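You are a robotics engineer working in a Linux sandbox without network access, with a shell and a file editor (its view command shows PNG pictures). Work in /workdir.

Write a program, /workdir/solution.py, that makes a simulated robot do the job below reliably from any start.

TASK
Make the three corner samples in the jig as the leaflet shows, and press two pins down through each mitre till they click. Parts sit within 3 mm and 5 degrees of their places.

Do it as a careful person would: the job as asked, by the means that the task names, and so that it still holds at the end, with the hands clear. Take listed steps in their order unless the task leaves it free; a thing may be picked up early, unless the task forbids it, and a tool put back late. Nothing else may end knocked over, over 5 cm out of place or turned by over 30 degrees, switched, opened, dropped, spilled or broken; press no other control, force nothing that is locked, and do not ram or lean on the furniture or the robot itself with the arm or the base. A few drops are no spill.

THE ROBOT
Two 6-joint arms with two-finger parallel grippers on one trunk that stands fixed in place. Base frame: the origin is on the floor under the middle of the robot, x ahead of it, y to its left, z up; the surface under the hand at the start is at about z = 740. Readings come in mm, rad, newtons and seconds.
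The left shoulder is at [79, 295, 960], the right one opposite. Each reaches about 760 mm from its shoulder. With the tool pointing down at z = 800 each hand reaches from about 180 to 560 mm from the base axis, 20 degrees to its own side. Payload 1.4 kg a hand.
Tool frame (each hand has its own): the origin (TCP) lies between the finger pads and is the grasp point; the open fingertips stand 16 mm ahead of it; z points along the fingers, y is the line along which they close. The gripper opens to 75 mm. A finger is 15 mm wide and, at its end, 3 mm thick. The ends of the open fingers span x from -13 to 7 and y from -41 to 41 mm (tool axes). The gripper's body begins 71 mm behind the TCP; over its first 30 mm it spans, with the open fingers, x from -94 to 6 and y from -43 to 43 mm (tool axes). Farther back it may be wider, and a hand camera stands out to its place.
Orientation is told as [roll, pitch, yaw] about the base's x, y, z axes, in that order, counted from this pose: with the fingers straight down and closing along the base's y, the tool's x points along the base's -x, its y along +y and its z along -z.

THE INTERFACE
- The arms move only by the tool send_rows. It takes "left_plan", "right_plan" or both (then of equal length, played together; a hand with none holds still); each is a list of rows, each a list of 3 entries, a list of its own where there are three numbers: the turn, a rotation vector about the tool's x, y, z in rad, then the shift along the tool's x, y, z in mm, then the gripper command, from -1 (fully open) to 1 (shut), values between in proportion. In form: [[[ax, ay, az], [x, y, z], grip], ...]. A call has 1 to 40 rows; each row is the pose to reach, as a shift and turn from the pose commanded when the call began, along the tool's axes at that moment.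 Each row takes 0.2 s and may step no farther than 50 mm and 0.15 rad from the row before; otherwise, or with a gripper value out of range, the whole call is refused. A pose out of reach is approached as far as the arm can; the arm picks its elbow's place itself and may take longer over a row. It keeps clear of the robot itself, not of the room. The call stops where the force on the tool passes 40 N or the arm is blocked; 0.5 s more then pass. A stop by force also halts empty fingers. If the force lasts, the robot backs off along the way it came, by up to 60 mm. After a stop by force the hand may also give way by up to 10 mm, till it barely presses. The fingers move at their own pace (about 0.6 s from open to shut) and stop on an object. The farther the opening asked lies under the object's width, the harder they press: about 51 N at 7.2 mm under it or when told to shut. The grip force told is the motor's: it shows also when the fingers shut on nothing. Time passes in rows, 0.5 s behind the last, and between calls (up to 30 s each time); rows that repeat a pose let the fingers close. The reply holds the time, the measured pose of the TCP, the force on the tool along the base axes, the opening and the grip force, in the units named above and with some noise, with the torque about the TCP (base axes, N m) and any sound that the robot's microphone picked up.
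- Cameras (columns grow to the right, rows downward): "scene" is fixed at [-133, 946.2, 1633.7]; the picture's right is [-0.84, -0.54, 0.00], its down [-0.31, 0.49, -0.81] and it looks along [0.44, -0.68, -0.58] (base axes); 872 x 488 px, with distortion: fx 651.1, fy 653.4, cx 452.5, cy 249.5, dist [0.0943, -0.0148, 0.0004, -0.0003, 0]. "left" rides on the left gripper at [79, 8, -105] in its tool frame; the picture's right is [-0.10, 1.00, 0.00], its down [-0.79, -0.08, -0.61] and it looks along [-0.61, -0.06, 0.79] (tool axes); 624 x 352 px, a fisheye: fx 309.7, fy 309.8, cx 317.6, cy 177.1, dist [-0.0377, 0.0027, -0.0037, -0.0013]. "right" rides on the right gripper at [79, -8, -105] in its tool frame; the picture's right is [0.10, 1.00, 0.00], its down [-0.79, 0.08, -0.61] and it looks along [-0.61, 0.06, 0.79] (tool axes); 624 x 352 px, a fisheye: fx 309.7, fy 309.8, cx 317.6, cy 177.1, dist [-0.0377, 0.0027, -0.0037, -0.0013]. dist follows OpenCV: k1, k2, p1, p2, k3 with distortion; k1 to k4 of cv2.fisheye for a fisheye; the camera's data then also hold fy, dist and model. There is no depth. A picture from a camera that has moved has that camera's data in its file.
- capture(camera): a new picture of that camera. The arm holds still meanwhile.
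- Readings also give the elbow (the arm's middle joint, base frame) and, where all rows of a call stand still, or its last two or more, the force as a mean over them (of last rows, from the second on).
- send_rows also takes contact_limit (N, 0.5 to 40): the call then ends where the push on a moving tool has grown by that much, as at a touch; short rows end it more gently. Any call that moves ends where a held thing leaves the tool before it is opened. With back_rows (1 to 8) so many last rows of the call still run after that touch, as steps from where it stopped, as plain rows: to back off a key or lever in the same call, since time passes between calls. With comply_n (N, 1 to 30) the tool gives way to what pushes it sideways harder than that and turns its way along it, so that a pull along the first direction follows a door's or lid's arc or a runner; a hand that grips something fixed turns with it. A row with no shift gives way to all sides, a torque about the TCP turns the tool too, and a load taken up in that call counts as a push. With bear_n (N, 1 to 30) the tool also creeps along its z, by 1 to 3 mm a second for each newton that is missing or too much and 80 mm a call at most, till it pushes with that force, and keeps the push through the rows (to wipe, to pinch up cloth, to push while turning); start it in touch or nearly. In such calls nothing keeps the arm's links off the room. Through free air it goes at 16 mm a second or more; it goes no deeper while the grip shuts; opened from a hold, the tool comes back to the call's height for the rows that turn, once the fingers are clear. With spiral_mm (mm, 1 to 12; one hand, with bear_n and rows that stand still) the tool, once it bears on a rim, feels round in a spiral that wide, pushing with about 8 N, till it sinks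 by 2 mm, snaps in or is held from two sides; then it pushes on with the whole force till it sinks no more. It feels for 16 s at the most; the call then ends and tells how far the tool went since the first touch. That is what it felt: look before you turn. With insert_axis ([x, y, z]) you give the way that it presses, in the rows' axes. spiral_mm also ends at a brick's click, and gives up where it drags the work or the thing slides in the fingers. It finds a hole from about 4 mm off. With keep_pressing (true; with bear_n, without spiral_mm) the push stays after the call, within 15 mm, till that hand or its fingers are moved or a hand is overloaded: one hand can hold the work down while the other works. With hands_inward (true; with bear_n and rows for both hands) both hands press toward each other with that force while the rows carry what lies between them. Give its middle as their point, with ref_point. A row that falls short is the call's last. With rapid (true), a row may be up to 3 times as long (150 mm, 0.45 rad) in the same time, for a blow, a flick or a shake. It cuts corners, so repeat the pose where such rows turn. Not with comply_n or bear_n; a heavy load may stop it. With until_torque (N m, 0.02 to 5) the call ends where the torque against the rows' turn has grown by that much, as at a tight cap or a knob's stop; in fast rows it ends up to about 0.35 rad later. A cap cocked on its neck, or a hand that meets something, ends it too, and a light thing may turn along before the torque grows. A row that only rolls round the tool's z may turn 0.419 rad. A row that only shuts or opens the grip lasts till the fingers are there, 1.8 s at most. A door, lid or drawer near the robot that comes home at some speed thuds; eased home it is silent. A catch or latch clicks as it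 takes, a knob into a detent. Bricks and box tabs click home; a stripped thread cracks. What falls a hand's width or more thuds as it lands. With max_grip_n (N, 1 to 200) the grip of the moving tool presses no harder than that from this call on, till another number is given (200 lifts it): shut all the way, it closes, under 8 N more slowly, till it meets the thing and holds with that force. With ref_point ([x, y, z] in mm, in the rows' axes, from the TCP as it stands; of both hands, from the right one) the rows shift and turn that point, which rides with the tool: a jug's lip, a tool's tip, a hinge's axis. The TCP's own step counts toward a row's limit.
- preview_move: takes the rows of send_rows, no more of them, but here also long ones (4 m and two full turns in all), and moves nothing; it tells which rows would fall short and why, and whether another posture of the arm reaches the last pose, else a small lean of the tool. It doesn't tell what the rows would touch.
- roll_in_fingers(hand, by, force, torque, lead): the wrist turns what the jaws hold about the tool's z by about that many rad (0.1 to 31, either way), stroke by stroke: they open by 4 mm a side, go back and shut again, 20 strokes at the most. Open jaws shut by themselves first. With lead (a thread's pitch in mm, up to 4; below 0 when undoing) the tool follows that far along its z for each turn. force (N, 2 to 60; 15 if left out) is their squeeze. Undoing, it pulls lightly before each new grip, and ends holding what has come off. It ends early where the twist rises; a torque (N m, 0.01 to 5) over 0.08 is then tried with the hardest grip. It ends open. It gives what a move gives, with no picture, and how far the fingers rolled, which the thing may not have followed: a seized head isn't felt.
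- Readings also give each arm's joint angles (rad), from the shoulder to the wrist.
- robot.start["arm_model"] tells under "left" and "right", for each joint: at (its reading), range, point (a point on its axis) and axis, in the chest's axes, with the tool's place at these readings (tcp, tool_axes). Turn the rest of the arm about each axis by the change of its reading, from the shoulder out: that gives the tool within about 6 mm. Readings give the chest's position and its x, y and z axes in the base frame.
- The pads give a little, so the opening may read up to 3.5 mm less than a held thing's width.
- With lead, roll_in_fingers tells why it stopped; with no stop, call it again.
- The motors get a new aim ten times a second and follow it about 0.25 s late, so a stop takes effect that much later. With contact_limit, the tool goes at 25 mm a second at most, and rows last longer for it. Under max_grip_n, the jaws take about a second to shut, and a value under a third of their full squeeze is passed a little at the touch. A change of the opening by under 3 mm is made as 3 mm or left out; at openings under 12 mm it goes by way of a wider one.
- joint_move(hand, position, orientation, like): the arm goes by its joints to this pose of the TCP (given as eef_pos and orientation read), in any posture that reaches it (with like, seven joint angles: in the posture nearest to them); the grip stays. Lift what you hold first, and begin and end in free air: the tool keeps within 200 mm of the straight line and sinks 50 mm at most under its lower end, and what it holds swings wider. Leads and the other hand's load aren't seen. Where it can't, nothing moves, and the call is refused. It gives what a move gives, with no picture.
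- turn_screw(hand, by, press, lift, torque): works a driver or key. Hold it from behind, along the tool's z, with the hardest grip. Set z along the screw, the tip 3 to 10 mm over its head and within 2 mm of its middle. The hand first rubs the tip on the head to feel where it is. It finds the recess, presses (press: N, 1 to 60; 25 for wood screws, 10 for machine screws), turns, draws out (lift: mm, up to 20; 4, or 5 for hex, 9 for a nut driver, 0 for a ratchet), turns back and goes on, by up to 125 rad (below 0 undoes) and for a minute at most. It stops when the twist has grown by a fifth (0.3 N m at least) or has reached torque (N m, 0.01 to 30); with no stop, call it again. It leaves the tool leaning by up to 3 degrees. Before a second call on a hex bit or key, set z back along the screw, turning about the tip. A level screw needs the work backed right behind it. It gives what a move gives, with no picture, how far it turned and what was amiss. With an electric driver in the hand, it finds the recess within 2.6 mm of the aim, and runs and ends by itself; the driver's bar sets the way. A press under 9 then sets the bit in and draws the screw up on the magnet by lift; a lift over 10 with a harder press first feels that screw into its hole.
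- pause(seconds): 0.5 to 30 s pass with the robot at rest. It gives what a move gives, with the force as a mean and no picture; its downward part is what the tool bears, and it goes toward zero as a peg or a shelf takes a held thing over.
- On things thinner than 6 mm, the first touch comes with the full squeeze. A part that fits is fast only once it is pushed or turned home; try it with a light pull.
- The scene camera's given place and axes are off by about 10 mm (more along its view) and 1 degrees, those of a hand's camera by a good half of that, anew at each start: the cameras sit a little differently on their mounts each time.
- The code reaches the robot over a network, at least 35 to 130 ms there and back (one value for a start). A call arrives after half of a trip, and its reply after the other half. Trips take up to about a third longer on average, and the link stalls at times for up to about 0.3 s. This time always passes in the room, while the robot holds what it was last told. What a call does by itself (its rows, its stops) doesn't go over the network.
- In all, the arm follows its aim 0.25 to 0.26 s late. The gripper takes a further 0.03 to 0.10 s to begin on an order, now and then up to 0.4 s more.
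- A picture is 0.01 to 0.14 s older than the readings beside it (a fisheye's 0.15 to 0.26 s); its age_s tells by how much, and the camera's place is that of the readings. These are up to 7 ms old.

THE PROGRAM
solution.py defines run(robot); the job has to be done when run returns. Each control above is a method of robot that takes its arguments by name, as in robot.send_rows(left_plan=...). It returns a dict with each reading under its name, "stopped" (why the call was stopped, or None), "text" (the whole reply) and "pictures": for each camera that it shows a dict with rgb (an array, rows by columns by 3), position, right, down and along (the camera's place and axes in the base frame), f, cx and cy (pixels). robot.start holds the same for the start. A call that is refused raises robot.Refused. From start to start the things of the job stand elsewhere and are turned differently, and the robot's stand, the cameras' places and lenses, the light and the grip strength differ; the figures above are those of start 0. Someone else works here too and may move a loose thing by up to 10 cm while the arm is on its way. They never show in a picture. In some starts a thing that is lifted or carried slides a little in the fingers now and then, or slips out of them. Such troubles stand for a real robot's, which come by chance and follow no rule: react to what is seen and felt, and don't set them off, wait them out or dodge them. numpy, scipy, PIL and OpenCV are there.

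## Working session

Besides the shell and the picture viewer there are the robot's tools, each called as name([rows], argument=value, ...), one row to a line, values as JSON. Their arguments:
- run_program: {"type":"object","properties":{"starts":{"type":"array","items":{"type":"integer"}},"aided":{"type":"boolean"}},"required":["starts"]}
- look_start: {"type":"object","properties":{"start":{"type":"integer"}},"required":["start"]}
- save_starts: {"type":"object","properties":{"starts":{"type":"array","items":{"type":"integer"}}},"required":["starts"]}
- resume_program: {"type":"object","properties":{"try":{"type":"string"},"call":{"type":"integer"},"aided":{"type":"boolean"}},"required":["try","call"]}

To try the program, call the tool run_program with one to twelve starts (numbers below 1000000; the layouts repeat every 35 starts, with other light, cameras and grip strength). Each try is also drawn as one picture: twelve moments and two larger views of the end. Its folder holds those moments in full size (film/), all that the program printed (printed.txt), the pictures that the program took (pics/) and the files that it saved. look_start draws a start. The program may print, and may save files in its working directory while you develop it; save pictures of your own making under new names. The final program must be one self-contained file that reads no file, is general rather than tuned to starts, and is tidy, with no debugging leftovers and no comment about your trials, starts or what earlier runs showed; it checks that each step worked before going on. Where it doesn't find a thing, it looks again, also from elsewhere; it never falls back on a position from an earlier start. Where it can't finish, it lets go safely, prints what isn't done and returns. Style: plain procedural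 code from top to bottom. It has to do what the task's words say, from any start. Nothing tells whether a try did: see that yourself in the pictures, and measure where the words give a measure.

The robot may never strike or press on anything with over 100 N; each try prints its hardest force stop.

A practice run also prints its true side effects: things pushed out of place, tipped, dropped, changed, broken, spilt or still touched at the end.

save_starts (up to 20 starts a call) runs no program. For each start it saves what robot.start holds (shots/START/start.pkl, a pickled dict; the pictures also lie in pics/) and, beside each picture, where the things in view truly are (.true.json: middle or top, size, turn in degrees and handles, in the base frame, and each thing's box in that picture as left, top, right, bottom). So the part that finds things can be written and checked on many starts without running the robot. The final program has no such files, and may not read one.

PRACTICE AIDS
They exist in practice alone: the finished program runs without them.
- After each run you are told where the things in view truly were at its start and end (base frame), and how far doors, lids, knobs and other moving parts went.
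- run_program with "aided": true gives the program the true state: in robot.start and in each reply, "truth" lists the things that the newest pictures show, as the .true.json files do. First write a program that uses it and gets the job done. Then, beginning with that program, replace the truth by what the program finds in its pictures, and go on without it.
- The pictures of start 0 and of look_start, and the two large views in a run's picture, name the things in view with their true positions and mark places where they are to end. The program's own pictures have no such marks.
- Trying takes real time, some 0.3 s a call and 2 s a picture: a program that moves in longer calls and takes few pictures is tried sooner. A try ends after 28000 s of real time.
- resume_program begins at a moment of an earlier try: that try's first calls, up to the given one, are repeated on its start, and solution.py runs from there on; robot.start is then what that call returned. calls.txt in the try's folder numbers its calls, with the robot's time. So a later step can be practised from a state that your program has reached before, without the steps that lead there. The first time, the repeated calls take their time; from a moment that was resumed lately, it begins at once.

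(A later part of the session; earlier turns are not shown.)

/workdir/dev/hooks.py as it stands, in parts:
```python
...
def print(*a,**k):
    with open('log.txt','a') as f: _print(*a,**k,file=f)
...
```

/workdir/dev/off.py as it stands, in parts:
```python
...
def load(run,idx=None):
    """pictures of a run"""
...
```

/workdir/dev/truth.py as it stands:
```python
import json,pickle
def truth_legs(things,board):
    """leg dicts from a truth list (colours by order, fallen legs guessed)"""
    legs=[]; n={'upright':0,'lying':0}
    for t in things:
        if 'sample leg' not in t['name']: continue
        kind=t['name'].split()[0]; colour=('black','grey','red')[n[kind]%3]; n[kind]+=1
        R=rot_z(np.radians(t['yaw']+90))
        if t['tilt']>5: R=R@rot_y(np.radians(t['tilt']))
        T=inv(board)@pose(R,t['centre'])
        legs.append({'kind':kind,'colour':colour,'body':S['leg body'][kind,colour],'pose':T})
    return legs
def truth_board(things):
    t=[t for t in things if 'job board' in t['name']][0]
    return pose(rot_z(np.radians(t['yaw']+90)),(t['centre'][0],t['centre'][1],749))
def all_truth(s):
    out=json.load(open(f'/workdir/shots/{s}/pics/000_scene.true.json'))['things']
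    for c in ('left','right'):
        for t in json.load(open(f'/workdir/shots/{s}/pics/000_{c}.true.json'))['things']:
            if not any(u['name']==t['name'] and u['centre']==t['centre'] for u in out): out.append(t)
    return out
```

```bash
cd /workdir && cat src/e_plan.py src/g_legs.py
```

```text
# ---------------------------------------------------------------- keeping clear of things

def missing_legs():
    return [leg for leg in S['legs'] if leg['pose'] is None and all(S[hand]['holds'] is not leg for hand in HANDS)]


def obstacles(without=None):
    """All that stands in the room, in one set of solids."""
    items = [(S['board body'], EYE), (S['jig body'], S['jig']), (S['room body'], EYE), (S['shelf body'], inv(S['board']))]
    items += [(leg['body'], leg['pose']) for leg in S['legs'] if leg['pose'] is not None and leg is not without]
    items += [(S['pin body'], shift(top)) for top in S['pins'] if top is not None]
    items += [(S['unseen body'], EYE)] * S['seeking']
    corners = np.vstack([apply(T, body['corners']) for body, T in items])
    return {'planes': np.vstack([body['planes'][:, np.arange(8) % body['planes'].shape[1]] @ inv(T) for body, T in items]),
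            'low': corners.min(1), 'high': corners.max(1), 'frame': np.vstack([apply(T, body['frame']) for body, T in items])}


def clearance(world, items, far=10.0):
    """The least distance between the items and the world's solids, up to far."""
    least = far
    for body, T in items:
        points = apply(T, body['frame'])
        low, high = points.min(0) - far, points.max(0) + far
        near = ((world['high'] > low) & (world['low'] < high)).all(1)
        if near.any():
            others = world['frame'][world['frame'][:, 2] > low[2]]
            others = others[((others > low) & (others < high)).all(1)]
            least = min(least, depths(world['planes'][near], points).min(),
                        depths(body['planes'], apply(inv(T), others)).min(initial=far))
    return least


def hand_solids(T, gap):
    return hand_items(T, gap)[:2] + [(S['housing body'], T)]


def arm_clearance(world, hand, q):
    joints = apply(inv(S['board']), chain(hand, q)[1])
    return depths(world['planes'], np.vstack([np.linspace(joints[2], joints[3], 5), joints[4]])).min() - 50


def raised(hand, q, height):
    """Joint angles with the tool so much higher, and as much nearer as that takes."""
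    T = forward(hand, q)
    inward = unit([60 - T[0, 3], 300 * SIDE[hand] - T[1, 3], 0])
    for pull in range(0, 200, 15):
        higher = inverse(hand, shift(height * UP + pull * inward) @ T)
        if joint_margins(higher).min() > 0.02:
            return higher
    return q - [0, height / 450, 0, 0, 0, 0]


def route(hand, goal):
    """Joint angles from here to the goal, low but clear of all that is known."""
    arm, world = S[hand], obstacles()

    def room(q):
        T = tool_at(hand, q)
        held = [(arm['holds']['body'], T @ arm['grasp'])] if arm['holds'] else []
        return min(clearance(world, hand_solids(T, arm['gap']) + held, 30), arm_clearance(world, hand, q))

    ends = [(forward(hand, q)[:3, 3], room(q)) for q in (arm['q'], goal)]
    best = -np.inf, None
    for rise, fall in sorted(grid(*[[0, 40, 90, 160]] * 2).tolist(), key=sum):
        corners = [arm['q'], raised(hand, arm['q'], rise), raised(hand, goal, fall), goal]
        path = [q for a, b in zip(corners, corners[1:]) for q in between(hand, a, b, 22, 0.12)]
        spare = np.inf
        for q in path:
            place = forward(hand, q)[:3, 3]
            spare = min(spare, room(q) - min([28] + [0.7 * free - 1 + 0.12 * norm(place - end) for end, free in ends]))
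            if spare < min(best[0], 0):
                break
        if spare > best[0]:
            best = spare, path
        if spare >= 0:
            break
    return best[1]


# ---------------------------------------------------------------- choosing grasps

PAD = np.array([0.5, 0.0, 11.0])  # the point of the pads that is set on a leg
BACK_OFF = shift((0, 0, -45))
MOVE_COST = 3.0


def leg_grasps(kind):
    """Tool poses in a leg's frame, with the width that is gripped and a cost."""
    thick, wide, long = np.eye(3)[LEG_AXES[kind]]
    spots = [(thick, wide, w * wide + a * long, 17.8, 0.15 * (w > 5) + (a / 70) ** 2)
             for w in (10, 2) for a in range(-40, 31, 10) if a < 26 + w]
    spots += [(wide, thick, t * thick + a * long, 29.8, 0.3 + (a / 70) ** 2) for t in (-2, 2) for a in (-35, -20, -5, 10)]
    corners = S['leg body'][kind, 'red']['corners'].reshape(-1, 3)
    grasps = []
    for closing, other, spot, width, cost in spots:
        for angle in np.radians(np.arange(0, 360, 10)):
            z = np.cos(angle) * long + np.sin(angle) * other
            if ((corners - spot) @ z).min() > -56:
                for y in (closing, -closing):
                    R = np.column_stack([np.cross(y, z), y, z])
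                    grasps.append((pose(R, spot - R @ PAD), width, cost))
    return dict(zip(('pose', 'width', 'cost'), map(np.array, zip(*grasps))))


def posture_cost(q):
    """Grows as the arm stretches out, the wrist rolls aside or a joint nears its stop."""
    tight = np.maximum(0.35 - joint_margins(q), 0) / 0.25
    return (tight ** 2).sum(-1) + np.maximum(1.15 - q[..., 2], 0) ** 2 * 1.5 + 0.4 * (q[..., 4] - np.pi / 2) ** 2


def tools_at(place, grasps):
    """The tool's poses for grasps of a leg at a place; a skew turns each about its pads."""
    T = place['pose'] @ grasps
    pads = T[..., :3, :3] @ PAD + T[..., :3, 3]
    T[..., :3, :3] = place.get('skew', np.eye(3)) @ T[..., :3, :3]
    T[..., :3, 3] = pads - T[..., :3, :3] @ PAD
    return T


def rough_costs(place, grasps):
    """For each hand and grasp at a place: a cost by lean and posture, endless where it clearly cannot be had."""
    T = tools_at(place, grasps['pose'])
    costs = np.full((2, len(T)), np.inf, np.float32)
    lowest = (T[:, 2, :3] @ S['housing body']['corners'][:, :8].reshape(-1, 3).T).min(1) + T[:, 2, 3]
    tips = T[:, 2, 3] + 16 * T[:, 2, 2] - 6 * np.abs(T[:, 2, 0]) - np.abs(T[:, 2, 1]) * (grasps['width'] / 2 + 5)
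    usable = np.nonzero((T[:, 2, 2] < 0.05) & (np.abs(T[:, 2, 1]) < 0.8) & (np.minimum(lowest, tips) > place['floor']))[0]
    lean = np.arccos(np.clip(-T[usable, 2, 2], -1, 1))
    for k, hand in enumerate(HANDS):
        q = inverse(hand, S[hand]['stand'] @ T[usable])
        cost = place['cost'] + grasps['cost'][usable] + 0.7 * lean ** 2 + posture_cost(q) + 0.25
        costs[k, usable] = np.where(joint_margins(q).min(1) > -0.05, cost, np.inf)
    return costs.ravel()


def true_cost(world, place, hand, T, width, least=1.0):
    """What posture and nearness to things add at this tool pose; endless if the tool cannot come, grip and go."""
    way = [joints_for(hand, shift(step) @ T) for step in place['way']] + [joints_for(hand, T @ BACK_OFF)]
    q = joints_for(hand, T)
    if q is None or any(other is None for other in way) or arm_clearance(world, hand, q) < 0:
        return np.inf
    opening = width + place['spread']
    poses = [(T @ shift((0, 0, -back)), opening) for back in (0, 15, 30, 45)] + [(T, width)]
    free = 10.0
    for tool, gap in poses + [(shift(step) @ T, width) for step in place['way']]:
        free = min(free, clearance(world, hand_solids(tool, gap)))
        if free < least:
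            return np.inf
    return max(map(posture_cost, way + [q])) - posture_cost(inverse(hand, S[hand]['stand'] @ T)) + (max(7 - free, 0) / 5) ** 2


def seat_places(leg):
    """Ways to leave a leg in its seat. An upright slides down the rest of its pocket by itself. Where the arm is too
    short to hold a lying leg level, that is set askew on the near edge of its channel and tipped in."""
    if leg['kind'] == 'upright':
        return [{'pose': shift(lift * UP) @ seat(leg), 'cost': 0.05 * (lift - 20), 'spread': 9, 'floor': POCKET_RIM,
                 'way': [(0, 3, 52 - lift), (-40, 8, 58 - lift)], 'seat': True} for lift in (20, 26, 31)]
    places = []
    for tilt, extra in grid(np.radians([0, 3, 5.5, 8, 11, 14, 17, 20, 24, 28]), [0, 2]):
        x = -min(17 * tilt, 1.7) * (tilt > 0.06)
        lift = extra if x == 0 else 4.7 - 1.07 * x + extra / 2
        places.append({'pose': seat(leg) @ pose(rot_y(-tilt), (x, 0, lift)), 'cost': 12 * tilt + 0.2 * extra, 'spread': 9, 'tilt': tilt,
                       'floor': CHANNEL_RIM, 'way': [(0, 1.5, 21 - lift), (-30, 1.5, 27 - lift)], 'seat': True})
    return places


def start_places(leg, skewed):
    """The leg where it is. Jaws that come askew straighten it as they shut, which lets the arm reach farther."""
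    long = leg['pose'][:3, LEG_AXES[leg['kind']][2]]
    skews = grid([0, 0.25, -0.25, 0.5, -0.5] if abs(long[2]) < 0.5 else [0], [0, 0.3, -0.3, 0.55, -0.55])
    lift = 50 if leg['kind'] == 'upright' and norm((leg['pose'] - seat(leg))[:2, 3]) < 10 else 25
    return [{'pose': leg['pose'], 'skew': rot_z(yaw) @ rot_vec(long * roll), 'cost': (2 + 8 * np.hypot(roll, yaw)) * bool(roll or yaw),
             'spread': 14 + 30 * np.hypot(roll, yaw), 'floor': -9, 'way': [(0, 0, lift)]} for roll, yaw in (skews if skewed else skews[:1])]


def resting_places(leg, world, R):
    """Free places on the board where the leg can be set down to be gripped anew: on its square end, or as it lies."""
    standing = np.eye(3) if leg['kind'] == 'upright' else rot_x(np.pi / 2)
    up = np.eye(3)[np.abs(R[2]).argmax()] * np.sign(R[2, np.abs(R[2]).argmax()])
    level = rot_vec(unit(np.cross(R @ up, UP)) * np.arccos(np.clip(R[2] @ up, -1, 1))) @ R
    places = []
    for R in [standing] + [level] * int(standing[2] @ up < 0.5):
        height = -(leg['body']['frame'] @ R[2]).min()
        for x, y in np.vstack([grid([-120], np.arange(-240, 241, 60)), grid([-30, 50], [-245, 240])]):
            for yaw in np.radians(np.arange(0, 360, 30)):
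                T = pose(rot_z(yaw) @ R, (x, y, height))
                if clearance(world, [(leg['body'], shift((0, 0, 8)) @ T)], 8) > 7:
                    places.append({'pose': T, 'cost': 0.0, 'spread': 14, 'floor': 0, 'way': [(0, 0, 25)]})
    return places


def cheapest_moves(costs, starts, goals):
    """The cheapest chain of (place, grasp, next place) from the first rows of costs to the next ones, by way of the rest."""
    ahead = np.full(len(costs), np.inf, np.float32)
    ahead[starts:starts + goals] = 0
    layers = []
    for _ in range(1 if len(costs) == starts + goals else 4):
        carry = costs + ahead[:, None]
        total = costs + carry.min(0) + MOVE_COST
        layers.append((carry, total))
        ahead = total.min(1)
        first = ahead[:starts].copy()
        ahead[:starts], ahead[starts:starts + goals] = np.inf, 0
        if first.min() < MOVE_COST * (len(layers) + 1) + 2:
            break
    place, moves = first.argmin(), []
    for carry, total in layers[::-1]:
        if not starts <= place < starts + goals:
            grasp = total[place].argmin()
            moves.append((place, grasp, carry[:, grasp].argmin()))
            place = moves[-1][2]
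    return first.min(), moves


def plan_move(leg):
    """The next move that brings the leg toward its seat: hand, grasp, width, from where and to where. None if none does."""
    grasps, world, seats = S['grasps'][leg['kind']], obstacles(leg), seat_places(leg)
    count, found = len(grasps['cost']), None
    for skewed, by_rests in ((False, False), (False, True), (True, True)):
        starts = start_places(leg, skewed)
        places = starts + seats + (resting_places(leg, world, leg['pose'][:3, :3]) if by_rests else [])
        costs = np.array([rough_costs(place, grasps) for place in places])
        columns = np.nonzero(np.isfinite(costs).sum(0) > 1)[0]
        costs, checked = costs[:, columns], set()
        while len(columns):
            total, moves = cheapest_moves(costs, len(starts), len(seats))
            unchecked = {(place, grasp) for a, grasp, b in moves for place in (a, b)} - checked
            if total == np.inf or not unchecked:
                break
            for place, grasp in unchecked:
                k, g = divmod(columns[grasp], count)
                T = tools_at(places[place], grasps['pose'][g])
                costs[place, grasp] += true_cost(world, places[place], HANDS[k], T, grasps['width'][g]) - 0.25
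            checked |= unchecked
        if len(columns) and total < np.inf:
            k, g = divmod(columns[moves[0][1]], count)
            found = {'hand': HANDS[k], 'grasp': grasps['pose'][g], 'width': grasps['width'][g], 'from': places[moves[0][0]],
                     'to': places[moves[0][2]], 'cost': total, 'moves': len(moves), 'checked': len(checked)}
            if total < 2 * MOVE_COST + 2.5 or by_rests:
                break
    return found


def destination(hand, wanted):
    """The wanted place if the leg, as it now sits in the fingers, can be put there; else the best other one, if any."""
    arm, leg, world = S[hand], S[hand]['holds'], obstacles()
    grasp = {'pose': inv(arm['grasp'])[None], 'width': np.array([arm['width']]), 'cost': np.zeros(1)}

    def cost(place):
        return true_cost(world, place, hand, place['pose'] @ grasp['pose'][0], arm['width'], -1.5)

    if wanted and cost(wanted) < np.inf:
        return wanted
    note('  other destination')
    places = seat_places(leg) * bool(wanted and 'seat' in wanted)
    places += [dict(place, cost=20.0) for place in resting_places(leg, world, (tool_now(hand) @ arm['grasp'])[:3, :3])]
    rough = [rough_costs(place, grasp)[HANDS.index(hand)] for place in places]
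    return next((places[k] for k in np.argsort(rough) if rough[k] < np.inf and cost(places[k]) < np.inf), None)


# ---------------------------------------------------------------- getting about

def travel(hand, q):
    """Goes to joint angles on a way that is clear of things. After a stop, the arm first regains its bearings."""
    arm = S[hand]
    if arm['stopped']:
        follow(hand, between(hand, arm['q'], raised(hand, arm['q'], 60), 20))
        jump(hand, arm['q'])
    return follow(hand, route(hand, q))


def move_to(hand, T):
    q = joints_for(hand, T)
    return q is not None and travel(hand, q)


def slide_to(hand, T, step=10.0):
    path = line(hand, T, step)
    return path is not None and follow(hand, path)


def rise(hand):
    """Takes the hand up over the highest leg, while one is sought and might stand anywhere."""
    low = 150 - tool_now(hand)[2, 3]
    if low > 15 and S['seeking']:
        follow(hand, between(hand, S[hand]['q'], raised(hand, S[hand]['q'], low), 20))


def parked(hand):
    return inverse(hand, tool_pose((250, 430 * SIDE[hand], 1020), 0.5 * SIDE[hand]))


def park(hand):
    if np.abs(parked(hand) - S[hand]['q']).max() > 0.1:
        rise(hand)
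        travel(hand, parked(hand))


# ---------------------------------------------------------------- handling the legs

def fit_leg(leg, T, pictures, spread, reaches):
    """Refines a leg's pose T in located pictures; spread is its doubt along and about the board's axes."""
    others = [item for item in world_items() if item[0] is not leg['body']]
    backdrops = [seen_from(picture['pose'], others) + picture['own'] for picture in pictures]
    axes = np.kron(np.eye(2), T[:3, :3])

    def views(X):
        return [(picture, seen_from(picture['pose'], [(leg['body'], X)]) + backdrop, (0,))
                for picture, backdrop in zip(pictures, backdrops)]

    return refine(T, views, axes.T @ firmness(*spread) @ axes, reaches)


def fit_grasp(hand, picture, grasp):
    """Refines the held leg's pose in the tool's frame."""
    arm = S[hand]
    backdrop = seen_from(picture['pose'], world_items()) + seen_from(arm['mount'], hand_items(EYE, arm['gap']))
    axes = np.kron(np.eye(2), grasp[:3, :3])

    def views(X):
        return [(picture, seen_from(arm['mount'], [(arm['holds']['body'], X)]) + backdrop, (0,))]

    return refine(grasp, views, axes.T @ firmness(2, 0.4, 2, 0.01, 0.04, 0.01) @ axes, (10, 5, 3))


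def still_held(hand):
    """Tells whether the leg is still in the fingers, and measures how it sits there: it may have slid."""
    arm = S[hand]
    if arm['gap'] < 10:
        note('  LOST', arm['gap'], extra())
        arm['holds']['last seen'], arm['holds'] = tool_now(hand)[:3, 3], None
        return False
    picture = look(hand)
    fit = fit_grasp(hand, picture, arm['grasp'])
    if fit['score'] < 0.85 * arm['grasp score'] or norm(offset(fit['pose'], arm['grasp']) / np.repeat([2.5, 0.05], 3)) > 1:
        slid = [fit_grasp(hand, picture, shift((x, 0, z)) @ turned_about(PAD, (0, turn, 0)) @ arm['grasp'])
                for x, z, turn in grid([-8, 0, 8], [-4, 5], [-0.2, 0, 0.2])]
        note('  slid?', '%.2f' % fit['score'], '%.2f' % max(other['score'] for other in slid))
        fit = max([fit] + slid, key=lambda other: other['score'] + 0.06 * (other is fit))
    note('  grasp', DEV['n'], '%.2f %d' % (fit['score'], fit['due']), mm(offset(fit['pose'], arm['grasp'])))
    if fit['score'] > 0.2:
        arm['grasp'], arm['grasp score'] = fit['pose'], fit['score']
    return True


def between_pads(grasp):
    """A leg's pose in the tool's frame, once the pads have squared and centred it."""
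    k = np.abs(grasp[1, :3]).argmax()
    grasp = turned_about(PAD, np.cross(grasp[:3, k] * np.sign(grasp[1, k]), (0, 1, 0))) @ grasp
    return shift((0, -grasp[1, 3], 0)) @ grasp


def back_off(hand):
    T = tool_now(hand)
    return slide_to(hand, T @ BACK_OFF) or slide_to(hand, T @ shift((0, 0, -25)))


def pick(leg, move, fresh):
    """Grips a leg and lifts it. If it isn't there, its pose is forgotten; a fresh pose outweighs a poor close view."""
    hand, arm = move['hand'], S[move['hand']]
    arm['opening'], leg['last seen'] = move['width'] + move['from']['spread'], leg['pose'][:3, 3]
    T = tools_at(move['from'], move['grasp'])
    move_to(hand, T @ BACK_OFF)
    for _ in range(2):
        fit = fit_leg(leg, leg['pose'], [look(hand)], (3, 3, 0.3, 0.01, 0.01, 0.08), (12, 6, 3))
        note('  leg', DEV['n'], '%.2f %d' % (fit['score'], fit['due']), mm(offset(fit['pose'], leg['pose'])))
        if fit['score'] > 0.27:
            leg['pose'] = fit['pose']
        elif fit['score'] < 0.17 and not fresh:
            slide_to(hand, T @ BACK_OFF)
            leg['pose'] = None
            return False
        T = tools_at(dict(move['from'], pose=leg['pose']), move['grasp'])
        slide_to(hand, T @ shift((0, 0, -14)))
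    slide_to(hand, T)
    settle(hand, T, PAD, (1.5, 1.2, 0.03), 6)
    grasp, leg['pose'] = inv(tool_now(hand)) @ leg['pose'], None
    set_gap(hand, 0.0)
    note('  gap', arm['gap'], mm(offset(tool_now(hand), T)))
    if abs(arm['gap'] - move['width'] + 1) > 3.5:
        set_gap(hand, move['width'] + move['from']['spread'])
        back_off(hand)
        return False
    arm.update({'holds': leg, 'grasp': between_pads(grasp), 'grasp score': 0.4, 'width': move['width']})
    slide_to(hand, shift(move['from']['way'][0]) @ T)
    return still_held(hand)


def carry_to(hand, T):
    return slide_to(hand, T @ inv(S[hand]['grasp']))


def held_pose(hand):
    return tool_now(hand) @ S[hand]['grasp']


def leading(hand, point, force):
    """How far the joints' aims have to lead for a point of the tool to push with that force."""
    return board_jacobian(hand, point)[:3].T @ force / STIFFNESS * 1.13e-3


def shake(hand, point, miss, force):
    """Presses a point of the tool down lightly and urges it to all sides with a force, most of all against its miss."""
    arm = S[hand]
    sink = np.linalg.solve(board_jacobian(hand, point), [0, 0, -1, 0, 0, 0]) * [0, 1, 1, 0, 0, 0]
    middle = arm['q'] + leading(hand, point, np.r_[np.clip(-0.35 * miss[:2], -1.2, 1.2), -1.5])
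    middle += SLIDING_LAG * np.sign(sink) * (np.abs(sink) > 0.0007)
    circle = [middle + leading(hand, point, [-force * np.cos(a), force * np.sin(a), 0]) for a in np.arange(9) * np.pi / 4]
    send(hand, [middle] + circle + [middle])


def hover(hand, T, point, within):
    """Brings the held leg to T, with most care for one point of it."""
    carry_to(hand, T)
    settle(hand, T @ inv(S[hand]['grasp']), apply(S[hand]['grasp'], point), (within, 1.5, 0.015), 8)


def enter_pocket(hand, place, aside):
    """Leads the held upright's foot into its pocket. Tells whether it will slide home when it is let go."""
    home, foot = seat(S[hand]['holds']), (0, 0, -50)
    hover(hand, shift((aside - 0.5, 0.5, 49)) @ home, foot, 0.8)
    carry_to(hand, shift((aside - 0.5, 0, 36)) @ home)
    for force in (1.5, 1.5, 2.5, 2.5, 0):
        miss = apply(held_pose(hand), foot) - apply(home, foot)
        note('  foot', miss, S[hand]['force'], legtruth(hand))
        if miss[2] < 39.3:
            carry_to(hand, place['pose'])
            return True
        if force:
            shake(hand, apply(S[hand]['grasp'], foot), miss - (aside, 0, 0), force)
    return miss[2] < 43.2 and norm(miss[:2]) < 4


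def enter_channel(hand, place, aside):
    """Lowers the held lying leg into its channel, or onto the near edge of it. Tells whether it got there."""
    foot, goal = (0, 0, -9), shift((aside / 2, 0, 0)) @ place['pose']
    lift = goal[2, 3] - seat(S[hand]['holds'])[2, 3]
    hover(hand, shift((0, 1, max(14 - lift, 4.5))) @ goal, foot, 0.6)
    note('  above', mm(offset(held_pose(hand), goal)))
    carry_to(hand, shift((0, 0.5, -1.5)) @ goal)
    for force in (1.5, 1.5, 0):
        miss = apply(held_pose(hand), foot) - apply(goal, foot)
        note('  down', 'tilt %.0f lift %.1f' % (np.degrees(place['tilt']), lift), miss, S[hand]['force'], legtruth(hand))
        if miss[2] < 2 and miss[0] < 2:
            return True
        if force:
            shake(hand, apply(S[hand]['grasp'], foot), miss, force)
    return miss[2] + lift < 11 and abs(miss[0]) < 4


def tip_in(hand):
    """Barely frees a lying leg that leans in its channel, and strokes its top upright with the nearer finger's tip."""
    arm = S[hand]
    set_gap(hand, arm['width'] + 3.7)
    note('  free', arm['gap'], legtruth(hand))
    T, elbow = tool_now(hand), min(arm['q'][2], 0.9)
    tip = np.array([0.3 - 6.2 * np.sign(T[2, 0]), -np.sign(T[0, 1]) * arm['gap'] / 2, 16])
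    for x, z in ((-10, 110), (-3.5, 118)):
        goal = apply(S['jig'], (JIG_X + x, apply(T, tip)[1], z))
        tools = [pose(rot_y(-more) @ T[:3, :3], goal) @ shift(-tip) for more in np.arange(0, 0.2, 0.015)]
        tool = next((tool for tool in tools if joints_toward(hand, tool)[2] > elbow), tools[-1])
        follow(hand, between(hand, arm['q'], joints_toward(hand, tool), 2.5))
        note('  tip', apply(T, tip) - (JIG_X, 0, 0), apply(tool_now(hand), tip) - (JIG_X, 0, 0), legtruth(hand))


def seat_guesses(leg):
    """Poses in which a leg may be left in its seat or stuck above it."""
    if leg['kind'] == 'upright':
        return [shift(lift * UP) @ seat(leg) for lift in range(0, 43, 7)]
    return [seat(leg) @ pose(rot_y(-tilt), (x, 0, lift))
            for tilt, x, lift in ((0, 0, 0), (0.2, -1.5, 5.5), (0.42, -2, 5.3), (0.65, -1.5, 4), (-0.25, 0.4, 1.7), (0, 0, 6))]


def check_seat(leg, pictures):
    """Looks, from more sides while that is unclear, whether the leg is all the way down in its seat, or stuck above it."""
    guesses, leg['pose'] = seat_guesses(leg), seat(leg)
    for _ in range(3):
        look_for(apply(leg['pose'], LEG_SPOTS[::20] @ LIKE_UPRIGHT[leg['kind']][:3, :3]) * (1, 1, 0) + SAMPLE_TOP * UP, 170, pictures)
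        fits = [fit_leg(leg, guess, pictures, (0.3, 0.5, 0.6, 0.008, 0.015, 0.008), (5, 3)) for guess in guesses]
        home = [norm(offset(fit['pose'], guesses[0]) / [2.5, 2.5, 2.2, 0.05, 0.09, 0.05]) < 1 for fit in fits]
        yes, no = [max([fit['score'] for fit, there in zip(fits, home) if there == side], default=0) for side in (True, False)]
        note('  sits', DEV['n'], np.array([fit['score'] for fit in fits]), np.array(home) * 1, mm(offset(fits[0]['pose'], guesses[0])), legtruth(None, leg))
        if max(yes, no) > 0.3 and abs(yes - no) > 0.07:
            break
    leg['seated'] = yes > max(no - 0.03, 0.22)
    leg['pose'] = guesses[0] if leg['seated'] else max(fits, key=lambda fit: fit['score'])['pose'] if no > 0.27 else None


def put(hand, wanted):
    """Sets the held leg down at a place or, where that cannot be done, at a resting place."""
    arm, leg, place = S[hand], S[hand]['holds'], wanted
    for attempt, aside in enumerate((0, 0, -2.5, 2.5, 0, 0)):
        place = destination(hand, place if attempt < 4 else None)
        if place is None:
            break
        for k, step in enumerate(place['way'][::-1]):
            (slide_to if k else move_to)(hand, shift(step) @ place['pose'] @ inv(arm['grasp']))
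            if not still_held(hand):
                return
        if destination(hand, place) is not place:
            continue
        if 'seat' in place:
            reached = (enter_pocket if leg['kind'] == 'upright' else enter_channel)(hand, place, aside)
        else:
            hover(hand, shift(12 * UP) @ place['pose'], (0, 0, -45 * (leg['kind'] == 'upright')), 3)
            carry_to(hand, shift(-1.5 * UP) @ place['pose'])
            reached = held_pose(hand)[2, 3] < place['pose'][2, 3] + 5
        if reached:
            break
        send(hand, [arm['q']])
        carry_to(hand, shift(12 * UP) @ held_pose(hand))
    send(hand, [arm['q']])
    leg['pose'] = held_pose(hand)
    leg['last seen'], arm['holds'] = leg['pose'][:3, 3], None
    if place and 'tilt' in place and leg['pose'][2, 3] > seat(leg)[2, 3] + 3.5:
        note('  lean', legtruth(hand, leg))
        tip_in(hand)
    set_gap(hand, arm['width'] + (place['spread'] if place else 14))
    note('  open', legtruth(hand, leg))
    back_off(hand)
    if place and 'seat' in place:
        check_seat(leg, [look(hand)])
    else:
        fit = fit_leg(leg, leg['pose'], [look(hand)], (3, 3, 3, 0.05, 0.05, 0.05), (12, 6, 3))
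        note('  rests', DEV['n'], '%.2f %d' % (fit['score'], fit['due']), mm(offset(fit['pose'], leg['pose'])))
        leg['pose'] = at_rest(fit['pose']) if fit['score'] > 0.24 and 'seat' not in wanted else None


def seat_leg(leg):
    """Brings a leg to its seat, by as many moves as that takes."""
    for _ in range(8):
        fresh = leg['pose'] is None
        if fresh:
            find_again(leg)
        move = None if leg['pose'] is None or leg['seated'] else plan_move(leg)
        note(leg['kind'], leg['colour'], 't %.0f' % S['reply']['clock'], move and describe(leg, move))
        if move is None:
            return
        park(OTHER[move['hand']])
        if pick(leg, move, fresh):
            put(move['hand'], move['to'])
        if leg['seated']:
            return
```

```bash
cd /workdir && cat src/c_models.py dev/hooks.py exp/full.py && cat src/f_find.py | sed -n 200,290p
```

```text
# ---------------------------------------------------------------- the things of the job

LEG_COLOURS = ('red', 'grey', 'black')
STATION_Y = {'red': -125.0, 'grey': 0.0, 'black': 125.0}
BEADS = {'red': 'gold', 'grey': 'grey', 'black': 'silver'}
LEG_AXES = {'upright': [0, 1, 2], 'lying': [0, 2, 1]}  # the axes along its thickness, its width and its length
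JIG_X = 60.4
POCKET_RIM, CHANNEL_RIM, SAMPLE_TOP = 56.4, 98.7, 111.5
HOLES_Y = (43.0, 34.0)  # along a lying leg, from its middle
PIN_PLACES = [np.array([-60.0, 100.0 - 40 * k, 25.0]) for k in range(6)]  # the tops of their heads
PIN_LENGTH = 25.0


def wall(axis, a0, a1, inner, outer, z0, z1):
    """A wall along an axis, with a lead-in on its inner side."""
    lead = inner + 2.1 * np.sign(outer - inner)
    return prism(axis, a0, a1, [(inner, z0), (outer, z0), (outer, z1), (lead, z1), (inner, z1 - 2.3)])


def board_body():
    wood = [box(-71.8, -47.6, -112.2, 112.2, 0, 11.6)]
    for x, inward in ((6.1, 1), (114.4, -1)):
        for s in (1, -1):
            wood += [box(x, x + 30.3 * inward, 204.2 * s, 198.9 * s, 0, 5.7),
                     box(x, x + 5.3 * inward, 198.9 * s, 173.9 * s, 0, 5.7)]
    for x, y in ((-90, 300), (-5, 370), (80, 335)):
        for s in (1, -1):
            wood += [wall(0, x - 17.4, x + 17.4, y + 15.1 * s, y + 23.1 * s, 0, 21.8),
                     wall(1, y - 15.1, y + 15.1, x + 9.4 * s, x + 17.4 * s, 0, 21.8),
                     wall(1, -368.2, -290.5, x + 0.4 + 9.4 * s, x + 0.4 + 17.4 * s, 0, 24.7)]
        wood += [wall(0, x - 9, x + 9.8, -360.2, -368.2, 0, 24.7), box(x - 9, x + 9.8, -360.2, -290.5, 0, 7.1),
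                 box(x + 2.3, x + 9.8, -360.2, -290.5, 7.1, 13.4)]
    flat = [(box(-164.5, 164.5, -429.6, 429.6, -9, 0), 'blue'), (box(-215, 420, -440, 440, -40, -9), 'green')]
    return make_body(flat + [(corners, 'wood') for corners in wood])


def jig_body():
    x, half, outer = JIG_X, 9.43, 17.4
    wood, patches = [box(15.5, 104.7, -194.9, 194.9, 0, 11.4)], []
    for colour, y in STATION_Y.items():
        wood += [wall(0, x - outer, x + outer, y + 50.3, y + 58.2, 11.4, POCKET_RIM),
                 box(x - outer, x + outer, y - 57.9, y + 19.7, 11.4, 81.4),
                 box(x + 1.95, x + half, y - 50, y + 19.7, 81.4, 87.3),
                 wall(0, x - half, x + half, y - 50, y - 57.9, 81.4, CHANNEL_RIM)]
        for s in (1, -1):
            wood += [wall(1, y + 19.7, y + 50.3, x + half * s, x + outer * s, 11.4, POCKET_RIM),
                     wall(1, y - 57.9, y + 19.7, x + half * s, x + outer * s, 81.4, CHANNEL_RIM)]
        patches.append((box(20.5, 36.5, y - 25, y + 15, 11.4, 11.7), 'black' if colour == 'black' else colour + ' patch'))
    return make_body([(corners, 'wood') for corners in wood] + patches)


def leg_body(kind, colour):
    """A leg about its middle, with the axes that it has in the jig."""
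    order = LEG_AXES[kind]
    profile = ([(0, 0), (23.8, 0), (23.8, 15.4), (20.7, 17.7), (0, 17.7)],
               [(23.8, 8), (29.8, 8), (29.8, 11), (23.8, 15.4)])  # (from the outer face, from the back)
    body = make_body([(np.array([(9 - v, 15 - u, a) for u, v in part for a in (-50, 50 - u)])[:, order], colour)
                      for part in profile], step=2.5)
    back, outer, end = np.moveaxis(body['planes'][:, :, order], -1, 0)
    if colour == 'red':
        body['material'][(back > 0.9) | (outer < -0.9)] = MATERIAL['brown']
    body['material'][0, (back[0] < -0.7) & (outer[0] < -0.4)] = MATERIAL[BEADS[colour]]
    body['material'][np.abs(end) > 0.5] = MATERIAL['cut']
    return body


def seat(leg):
    """Where a leg belongs."""
    y = STATION_Y[leg['colour']]
    middle = (JIG_X, y + 35, SAMPLE_TOP - 50) if leg['kind'] == 'upright' else (JIG_X, y, SAMPLE_TOP - 15)
    return S['jig'] @ shift(middle)


def finger_body(side):
    # Each section: z, the near and the far edge's x, the pad's y at those edges, and the back's y.
    sections = [(16, 6.5, -5.9, 0, 0, 2.8), (-10.7, 6.4, -28.5, 0, 0.7, 7.6), (-40.7, 6.5, -56.3, 1.4, 2.8, 20),
                (-53, 6.8, -80, 2, 3.6, 23.2)]
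    rings = [np.array([(near, a, z), (near, back, z), (far, b, z), (far, b + 0.7 * (back - a), z)]) * [1, side, 1]
             for z, near, far, a, b, back in sections]
    return dict(make_body([(np.vstack(pair), 'hand') for pair in zip(rings, rings[1:])], step=2.5), **{'outline only': True})


def build_models():
    S['board body'], S['jig body'] = board_body(), jig_body()
    S['leg body'] = {(kind, colour): leg_body(kind, colour) for kind in ('upright', 'lying') for colour in LEG_COLOURS}
    S['finger body'] = {side: finger_body(side) for side in (1, -1)}
    S['root body'] = {side: make_body([(box(-94, 9, 2 * side, 25 * side, -75, -53.01), 'hand')], 8) for side in (1, -1)}
    S['palm body'] = make_body([(box(-96, 14, -50, 50, -100, -66), 'hand')], 8)
    S['pin body'] = make_body([(box(-2, 2, -2, 2, -PIN_LENGTH, 0), 'hand')])
    S['housing body'] = make_body([(box(*sides), 'hand') for sides in (
        (-99, 14, -52, 52, -104, -53), (-81, -7, -37, 37, -205, -104), (14, 65, -16, 16, -122, -94),
        (61, 105, -26, 26, -134, -88))], 12)
    S['shelf body'] = make_body([(box(-200, 150, -420, 420, 600, 905), 'hand')], 12)
    S['room body'] = make_body([(box(-215, 700, -900, 900, -60, -9), 'green'), (box(-215, 0, 495, 680, -9, 25), 'green'),
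                                (prism(1, -220, 220, [(225, -9), (430, -9), (430, 256), (350, 256)]), 'wood')], 12)
    S['unseen body'] = make_body([(box(-215, 260, -470, 520, -9, 100), 'green')])
    S['grasps'] = {kind: leg_grasps(kind) for kind in LEG_AXES}


def hand_items(T, gap):
    """The fingers, their roots and the palm of a tool at T."""
    return [(S[part][side], T @ shift((0, side * gap / 2, 0))) for part in ('finger body', 'root body')
            for side in (1, -1)] + [(S['palm body'], T)]
import pickle,time,sys
cv2.setNumThreads(1)
np.set_printoptions(precision=2,suppress=True,linewidth=200)
DEV=dict(n=0)
_locate=locate
def locate(hand,picture):
    t=time.process_time(); e=tool_now(hand); p=_locate(hand,picture); DEV['n']+=1; x=offset(p['tool'],e)
    d={k:v for k,v in p.items() if k not in('soft','own')}; a=S[hand]
    pickle.dump(dict(pic=d,hand=hand,tag=DEV.get('tag',''),gap=a['gap'],mount=a['mount'],q=a['q'],holds=a['holds'] and (a['holds'].get('kind'),a['holds'].get('colour')),grasp=a.get('grasp'),board=S['board'],jig=S['jig'],
        legs=[(l['kind'],l['colour'],l['pose']) for l in S['legs']],truth=DEV.get('truth')),open('c%03d.pkl'%DEV['n'],'wb'))
    if DEV.get('v',1): print('  pic',DEV['n'],hand[0],'%.2f %d'%(p['fit']['score'],p['fit']['due']),x[:3],x[3:]*1e3,'%.1fs'%(time.process_time()-t))
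    return p
def capture(camera):
    r=listen(S['robot'].capture(camera=camera)); DEV['truth']=r.get('truth'); return prepared(r['pictures'][camera])
def deg(T): return Rotation.from_matrix(T[:3,:3]).as_euler('xyz',degrees=True)
def go(hand,T,step=35):
    q=joints_for(hand,T); ok=follow(hand,between(hand,S[hand]['q'],q,step))
    if not ok: print('GO',S['reply']['stopped'],S['reply']['text'][:200])
def extra(): return ' | '.join(l for l in S['reply']['text'].split('\n') if not l.startswith(('left_','right_','chest','clock','left joints','right joints')))
_print=print
def print(*a,**k):
    with open('log.txt','a') as f: _print(*a,**k,file=f)
def resumed(robot,path):
    S.clear(); S.update(pickle.load(open('/workdir/runs/'+path+'/S.pkl','rb'))); S['robot']=robot; S['reply']=robot.start; build_models()
    for l in S['legs']: l['body']=S['leg body'][l['kind'],l['colour']]
def save_state():
    pickle.dump({k:v for k,v in S.items() if k not in('robot','reply')},open('S.pkl','wb'))
def pin_truth(name):
    if not DEV.get('aided'): return ''
    h=np.array([JIG_X,STATION_Y[name[0]]+HOLES_Y[name[1]],SAMPLE_TOP]); ps=[(apply(DEV['B'],t['centre'])-h+(0,0,12.5),t['tilt']) for t in DEV['truth'] or [] if t['name']=='corner pin']
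    ps=[p for p in ps if norm(p[0][:2])<6]
    return '| '+' '.join('%s t%d'%(p.round(1),t) for p,t in ps)
note=print
def mm(x): return np.round(x*[1,1,1,1e3,1e3,1e3],1)
def describe(leg,m):
    T=tools_at(m['from'],m['grasp']); G=tools_at(m['to'],m['grasp'])
    return '%s n%d c%.1f w%.0f skew%.1f from %s %s to %s %s %s'%(m['hand'],m['moves'],m['cost'],m['width'],m['from']['cost'],T[:3,3].round(),T[:3,2],G[:3,3].round(),G[:3,2],'seat%.1f'%m['to']['cost'] if 'seat' in m['to'] else 'rest')
exec(open('/workdir/dev/truth.py').read())
def peek(hand):
    if DEV.get('aided'): DEV['truth']=S['robot'].capture(camera=hand).get('truth')
def legtruth(hand,leg=None):
    if not DEV.get('aided'): return ''
    if hand: peek(hand)
    leg=DEV['leg']=leg or S[hand]['holds'] or DEV['leg']; B=DEV['B']; at=held_pose(hand)[:3,3] if leg['pose'] is None else leg['pose'][:3,3]
    ts=[t for t in DEV['truth'] if leg['kind'] in t['name']]
    if not ts: return 'unseen'
    t=min(ts,key=lambda t:norm(apply(B,t['centre'])-at)); j=[u for u in DEV['truth'] if 'jig' in u['name']]
    return '| true %s y%d t%d %s'%((apply(B,t['centre'])-seat(leg)[:3,3]-(-.4,0,.5)).round().astype(int),t['yaw']+90,t['tilt'],' '.join('JIG %s %d'%((apply(B,u['centre'])-(60,0,49)).round().astype(int),u['tilt']) for u in j if u['tilt'] or norm(apply(B,u['centre'])[:2]-(60,0))>1.5))
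def start_dev(robot):
    DEV['v']=0; th=robot.start.get('truth')
    if th: DEV.update(aided=True,B=inv(truth_board(th)))
_send=send; DEV['sends']=[]
def send(hand,aims,**k):
    a=S[hand]; before=(a['aim'].copy(),a['q'].copy()); ok=_send(hand,aims,**k)
    DEV['sends'].append((hand,sys._getframe(1).f_code.co_name,len(aims),*before,a['aim'].copy(),a['q'].copy(),DEV['n'],DEV.get('tag'),a['force'])); return ok
def save_sends(): pickle.dump(DEV['sends'],open('sends.pkl','wb'))
_run=run
def run(robot):
    start_dev(robot); t=time.time()
    try: _run(robot)
    finally:
        save_state(); save_sends(); _print('seated',[int(l['seated']) for l in S['legs']],'pinned',len(S['pinned']),'t %.0f'%S['reply']['clock'],'pics',DEV['n'],'cpu %.0f real %.0f'%(time.process_time(),time.time()-t))
def read_leg(shapes, pictures):
    """The best fit of either kind among the shapes, its lead over other outlines, and the misfit of each colour."""
    parts = [covered(S['leg body']['upright', 'grey'], shapes[0]['pose'], picture) for picture in pictures]
    shown = np.array([np.sqrt(len(part['area']) * part['area'].sum()) for part in parts])
    best = [k for k in np.argsort(-shown)[:5] if shown[k] >= 0.25 * shown.max()]
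    pictures, misfits = [pictures[k] for k in best], colour_misfits([parts[k] for k in best])
    colour, fits, outlines = min(misfits, key=misfits.get), [], []
    for shape in shapes:
        kinds = [kind for kind in LEG_AXES if (shape['pose'] @ LIKE_UPRIGHT[kind])[2, 2] > 0.9] or LEG_AXES
        lifts = (0, 8) if shape['rests'] and not on_board(shape['pose'][:3, 3]) else (0,)
        fits += [judge_leg(kind, colour, shift(lift * UP) @ shape['pose'], shape['rests'], pictures, (10, 5))
                 for kind in kinds for lift in lifts]
    for fit in sorted(fits, key=lambda fit: -fit['worth']):
        if all(unlike(fit, other) for other in outlines):
            outlines.append(fit)
    fits = [judge_leg(kind, colour, fit['outline'], fit['rests'], pictures, (5, 3)) for fit in outlines[:3] for kind in LEG_AXES]
    fits.sort(key=lambda fit: -fit['worth'])
    return {'best': fits[0], 'lead': fits[0]['worth'] - max([fit['worth'] for fit in fits if unlike(fit, fits[0])], default=0),
            'misfits': colour_misfits(fits[0]['parts']), 'views': len(pictures), **{fit['kind']: fit for fit in fits[::-1]}}


def leg_readings(pictures, count):
    """So many things in the pictures that might be legs and are not yet known."""
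    for picture in pictures:
        weigh_pixels(picture)
    (volume, centres), readings = leg_volume(pictures), []
    for _ in range(count):
        seed = centres[(gaussian_filter(volume, 1.3) - 0.7 * gaussian_filter(volume, 4)).argmax()]
        shapes = leg_shapes(volume, seed)
        if shapes[0]['full'] > 0:
            readings.append(read_leg(shapes, pictures))
        T = readings[-1]['best']['outline'] if shapes[0]['full'] > 0 else shapes[0]['pose']
        volume.ravel()[(np.abs((centres - T[:3, 3]) @ T[:3, :3]) < [15, 20, 56]).all(1) | (norm(centres - seed) < 18)] = -0.4
    return sorted(readings, key=lambda reading: -reading['best']['worth'])


def name_legs(readings, strictness):
    """Gives the missing legs the poses of those readings that leave no doubt, the clearest first. Gives the other readings."""
    while missing_legs():
        known = np.array([leg['pose'][:3, 3] for leg in S['legs'] if leg['pose'] is not None]).reshape(-1, 3)
        readings = [reading for reading in readings if (norm(known - reading['best']['pose'][:3, 3]) > 17).all()]
        clearest = 0.06 * strictness, None, None
        for reading in readings:
            worths = [reading[leg['kind']]['worth'] - 0.08 * reading['misfits'][leg['colour']] for leg in missing_legs()]
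            leg, (second, first) = missing_legs()[np.argmax(worths)], np.sort(worths + [0])[-2:]
            fit = reading[leg['kind']]
            clear = fit['score'] > 0.28 + 0.07 * strictness and fit['cover'] > 0.12 and reading['lead'] >= 0.06 * strictness
            fitting = reading['misfits'][leg['colour']] < 2 - 0.7 * strictness and reading['best']['worth'] - fit['worth'] < 0.2 - 0.15 * strictness
            if clear and fitting and reading['views'] > 1 and first - second > clearest[0]:
                clearest = first - second, leg, fit
        if clearest[1] is None:
            break
        clearest[1]['pose'] = at_rest(clearest[2]['pose'])
    return readings


def find_legs(pictures):
    """Finds the missing legs in these pictures and in as many more as that takes."""
    for strictness in (1, 1, 0.7, 0.5, 0.2, 0, 0):
        doubtful = name_legs(leg_readings(pictures, len(missing_legs()) + 3), strictness)
        note(' found', strictness, DEV['n'], 'missing', [(leg['kind'], leg['colour']) for leg in missing_legs()])
        if not missing_legs():
            break
        for reading in doubtful[:len(missing_legs())]:
            for _ in range(2 if reading['best']['score'] > 0.2 else 1):
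                look_for(apply(reading['best']['outline'], LEG_SPOTS[::20]), 200, pictures)
        if strictness < 1 or len(doubtful) < len(missing_legs()):
            for _ in range(2):
                look_for(TABLE_SPOTS, 350, pictures)
    S['seeking'] = False


def survey():
    """Looks over the whole table with both hands and finds the six legs."""
    pictures = []
    for hand in HANDS:
        jump(hand, parked(hand))
    for hand in HANDS:
        for _ in range(6):
            look_for(TABLE_SPOTS[TABLE_SPOTS[:, 1] * SIDE[hand] > -70], 350, pictures, [hand])
    find_legs(pictures)


def find_again(leg):
    """Looks for a missing leg, first round the place where it was last seen."""
    pictures, spots, S['seeking'] = [], TABLE_SPOTS, True
    if leg['last seen'] is not None:
        spots = spots[np.argsort(norm((spots - leg['last seen'])[:, :2]))[:45]]
    for _ in range(4):
        look_for(spots, 280, pictures)
    find_legs(pictures)
```

```bash
cd /workdir && cat dev/sub.py && cat exp/e16.py && ls exp && cat pl.py && cat dev/lint.py && ls runs | tail -30
```

```text
def sub(f,a,b):
    f=f if '/' in f else 'src/'+f
    s=open('/workdir/'+f).read(); assert s.count(a)==1,(f,a,s.count(a)); open('/workdir/'+f,'w').write(s.replace(a,b))
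def run(robot):
    start_dev(robot); begin(robot)
    rng=np.random.default_rng(0)
    for hand in HANDS:
        arm=S[hand]; jump(hand,parked(hand))
        for k,(q1,q2) in enumerate(((0.1,1.8),(0.5,1.35),(0.72,0.95))):
            q=np.array([-0.1,q1,q2,np.pi-q1-q2-0.1-0.15*k,1.57,0]); DEV['tag']='go'; follow(hand,between(hand,arm['q'],q,30)); DEV['tag']='big%d'%k
            for n in range(30):
                d=rng.choice([-1,1],6)*rng.uniform(0.015,0.05,6); d=np.where(np.abs(arm['q']+d-q)>0.06,-d,d)
                follow(hand,between(hand,arm['q'],arm['q']+d,10))
        jump(hand,parked(hand))
    save_sends()
e1.py
e10.py
e11.py
e12.py
e13.py
e14.py
e15.py
e16.py
e2.py
e3.py
e4.py
e5.py
e6.py
e7.py
e8.py
e9.py
full.py
# pl.py run.. : compact pin log
import sys,re,glob
for run in sys.argv[1:]:
  for d in sorted(glob.glob('/workdir/runs/'+run+'*')):
    L=open(d+'/log.txt').read().split('\n'); on=False; out=d[-12:]
    for l in L:
        l=re.sub(r' +',' ',l.replace('[ ','[')).strip()
        if l.startswith('pin '): on=True; out+='\n'+re.sub(r"array|[()',]",'',l)
        if not on: continue
        w=l.split(' ')
        tr=l.split('|')[1].strip() if '|' in l else ''
        if w[0]=='take': out+=' take'+l[l.index('['):]
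        elif w[0]=='tip': out+='\n  tip'+l[l.index('['):]
        elif w[0]=='aimed': out+=' aim'+w[1]+l[l.index('['):l.index(']')+1]
        elif w[0]=='dip': out+=' dip'+w[1]+l[l.index('['):l.index(']')+1]+' '+tr
        elif w[0]=='sink': last=' sink'+w[1]+l[l.index('['):l.index(']')+1]+' '+tr; out=re.sub(r'\n   sink[^\n]*$','',out)+'\n  '+last
        elif w[0]=='push': out=re.sub(r' push\d+\[[^\]]*\]$','',out)+' push'+w[1]+l[l.index('['):l.index(']')+1]
        elif w[0] in('after','pressed'): out+=' '+re.sub(r'(\.\d)\d+',r'\1',l)
        elif w[0] in('STOP','PIN','REFUSED'): out+='\n  '+l[:110]
    print(out)
import ast,builtins,sys,symtable
src=open('/workdir/solution.py').read()
if "truth.py" in src: src+='\n'+open('/workdir/dev/truth.py').read()
top=symtable.symtable(src,'s','exec')
known={s.get_name() for s in top.get_symbols() if s.is_assigned() or s.is_imported() or s.is_namespace()}|set(dir(builtins))
used=set()
def walk(t):
    for s in t.get_symbols():
        if s.is_referenced() and (s.is_global() or t is top):
            used.add(s.get_name())
            if s.get_name() not in known: print('undefined',s.get_name(),'in',t.get_name())
        if t is not top and t.get_type()=='function' and s.is_local() and not s.is_referenced() and not s.get_name().startswith(('_','.')) and len(sys.argv)>1:
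            if not any(c.lookup(s.get_name()).is_free() for c in t.get_children() if s.get_name() in c.get_identifiers()): print('unused local',s.get_name(),'in',t.get_name())
    for c in t.get_children(): walk(c)
walk(top)
if len(sys.argv)>1: print('unused',sorted(known-used-set(dir(builtins))))
023_start111
023_start116
023_start119
024_start105
024_start111
024_start116
024_start119
025_start140
025_start152
026_start140
026_start152
027_start140
027_start143
027_start152
027_start154
027_start157
027_start168
028_start143
028_start152
028_start154
028_start157
029_start143
029_start157
030_start140
030_start143
030_start157
031_start143
032_start143
032_start152
032_start157
```

```bash
cd /workdir && cat runs/027_start152/calls.txt | grep -i -E "blocked|stop" | head -5; tail -c 1500 runs/027_start152/calls.txt; ls runs/027_start152 | grep -v '^c[0-9]'; python - <<'E'
import json
import glob
f=sorted(glob.glob('/workdir/shots/0/pics/*scene*true.json'))
for t in json.load(open(f[0])) if f else []:
    if isinstance(t,dict) and ('pin' in t['name'] or 'jig' in t['name']): print(t)
E
```

```text
end_rows
1921 2811.6 s send_rows
1922 2811.7 s capture
1923 2812.5 s send_rows
1924 2813.2 s send_rows
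1925 2813.3 s capture
1926 2815.3 s send_rows
1927 2815.4 s capture
1928 2817.0 s send_rows
1929 2817.1 s capture
1930 2818.3 s send_rows
1931 2819.7 s send_rows
1932 2819.7 s capture
1933 2821.0 s send_rows
1934 2821.0 s capture
1935 2822.3 s send_rows
1936 2822.3 s capture
1937 2823.2 s send_rows
1938 2823.9 s send_rows
1939 2824.7 s send_rows
1940 2825.4 s send_rows
1941 2828.0 s send_rows
1942 2830.2 s send_rows
1943 2832.3 s send_rows
1944 2834.5 s send_rows
1945 2836.5 s send_rows
1946 2838.5 s send_rows
1947 2840.9 s send_rows
1948 2850.0 s send_rows
1949 2850.9 s send_rows
1950 2850.9 s capture
1951 2851.8 s send_rows
1952 2853.3 s send_rows
1953 2854.5 s send_rows
1954 2855.7 s send_rows
1955 2857.3 s send_rows
1956 2857.3 s capture
1957 2858.1 s send_rows
1958 2858.9 s send_rows
1959 2859.7 s send_rows
1960 2860.4 s send_rows
1961 2861.2 s send_rows
1962 2862.0 s send_rows
1963 2862.1 s capture
1964 2863.1 s send_rows
1965 2863.9 s send_rows
1966 2864.6 s send_rows
1967 2865.4 s send_rows
1968 2866.2 s send_rows
1969 2866.9 s send_rows
1970 2869.5 s send_rows
1971 2871.7 s send_rows
1972 2873.9 s send_rows
1973 2876.0 s send_rows
1974 2878.0 s send_rows
1975 2880.1 s send_rows
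1976 2882.6 s send_rows
1977 2891.7 s send_rows
1978 2892.4 s send_rows
1979 2892.5 s capture
1980 2893.9 s send_rows
1981 2895.5 s send_rows
1982 2896.3 s joint_move
1983 2902.9 s send_rows
S.pkl
calls.txt
film
film.png
log.txt
pics
printed.txt
solution.py
```

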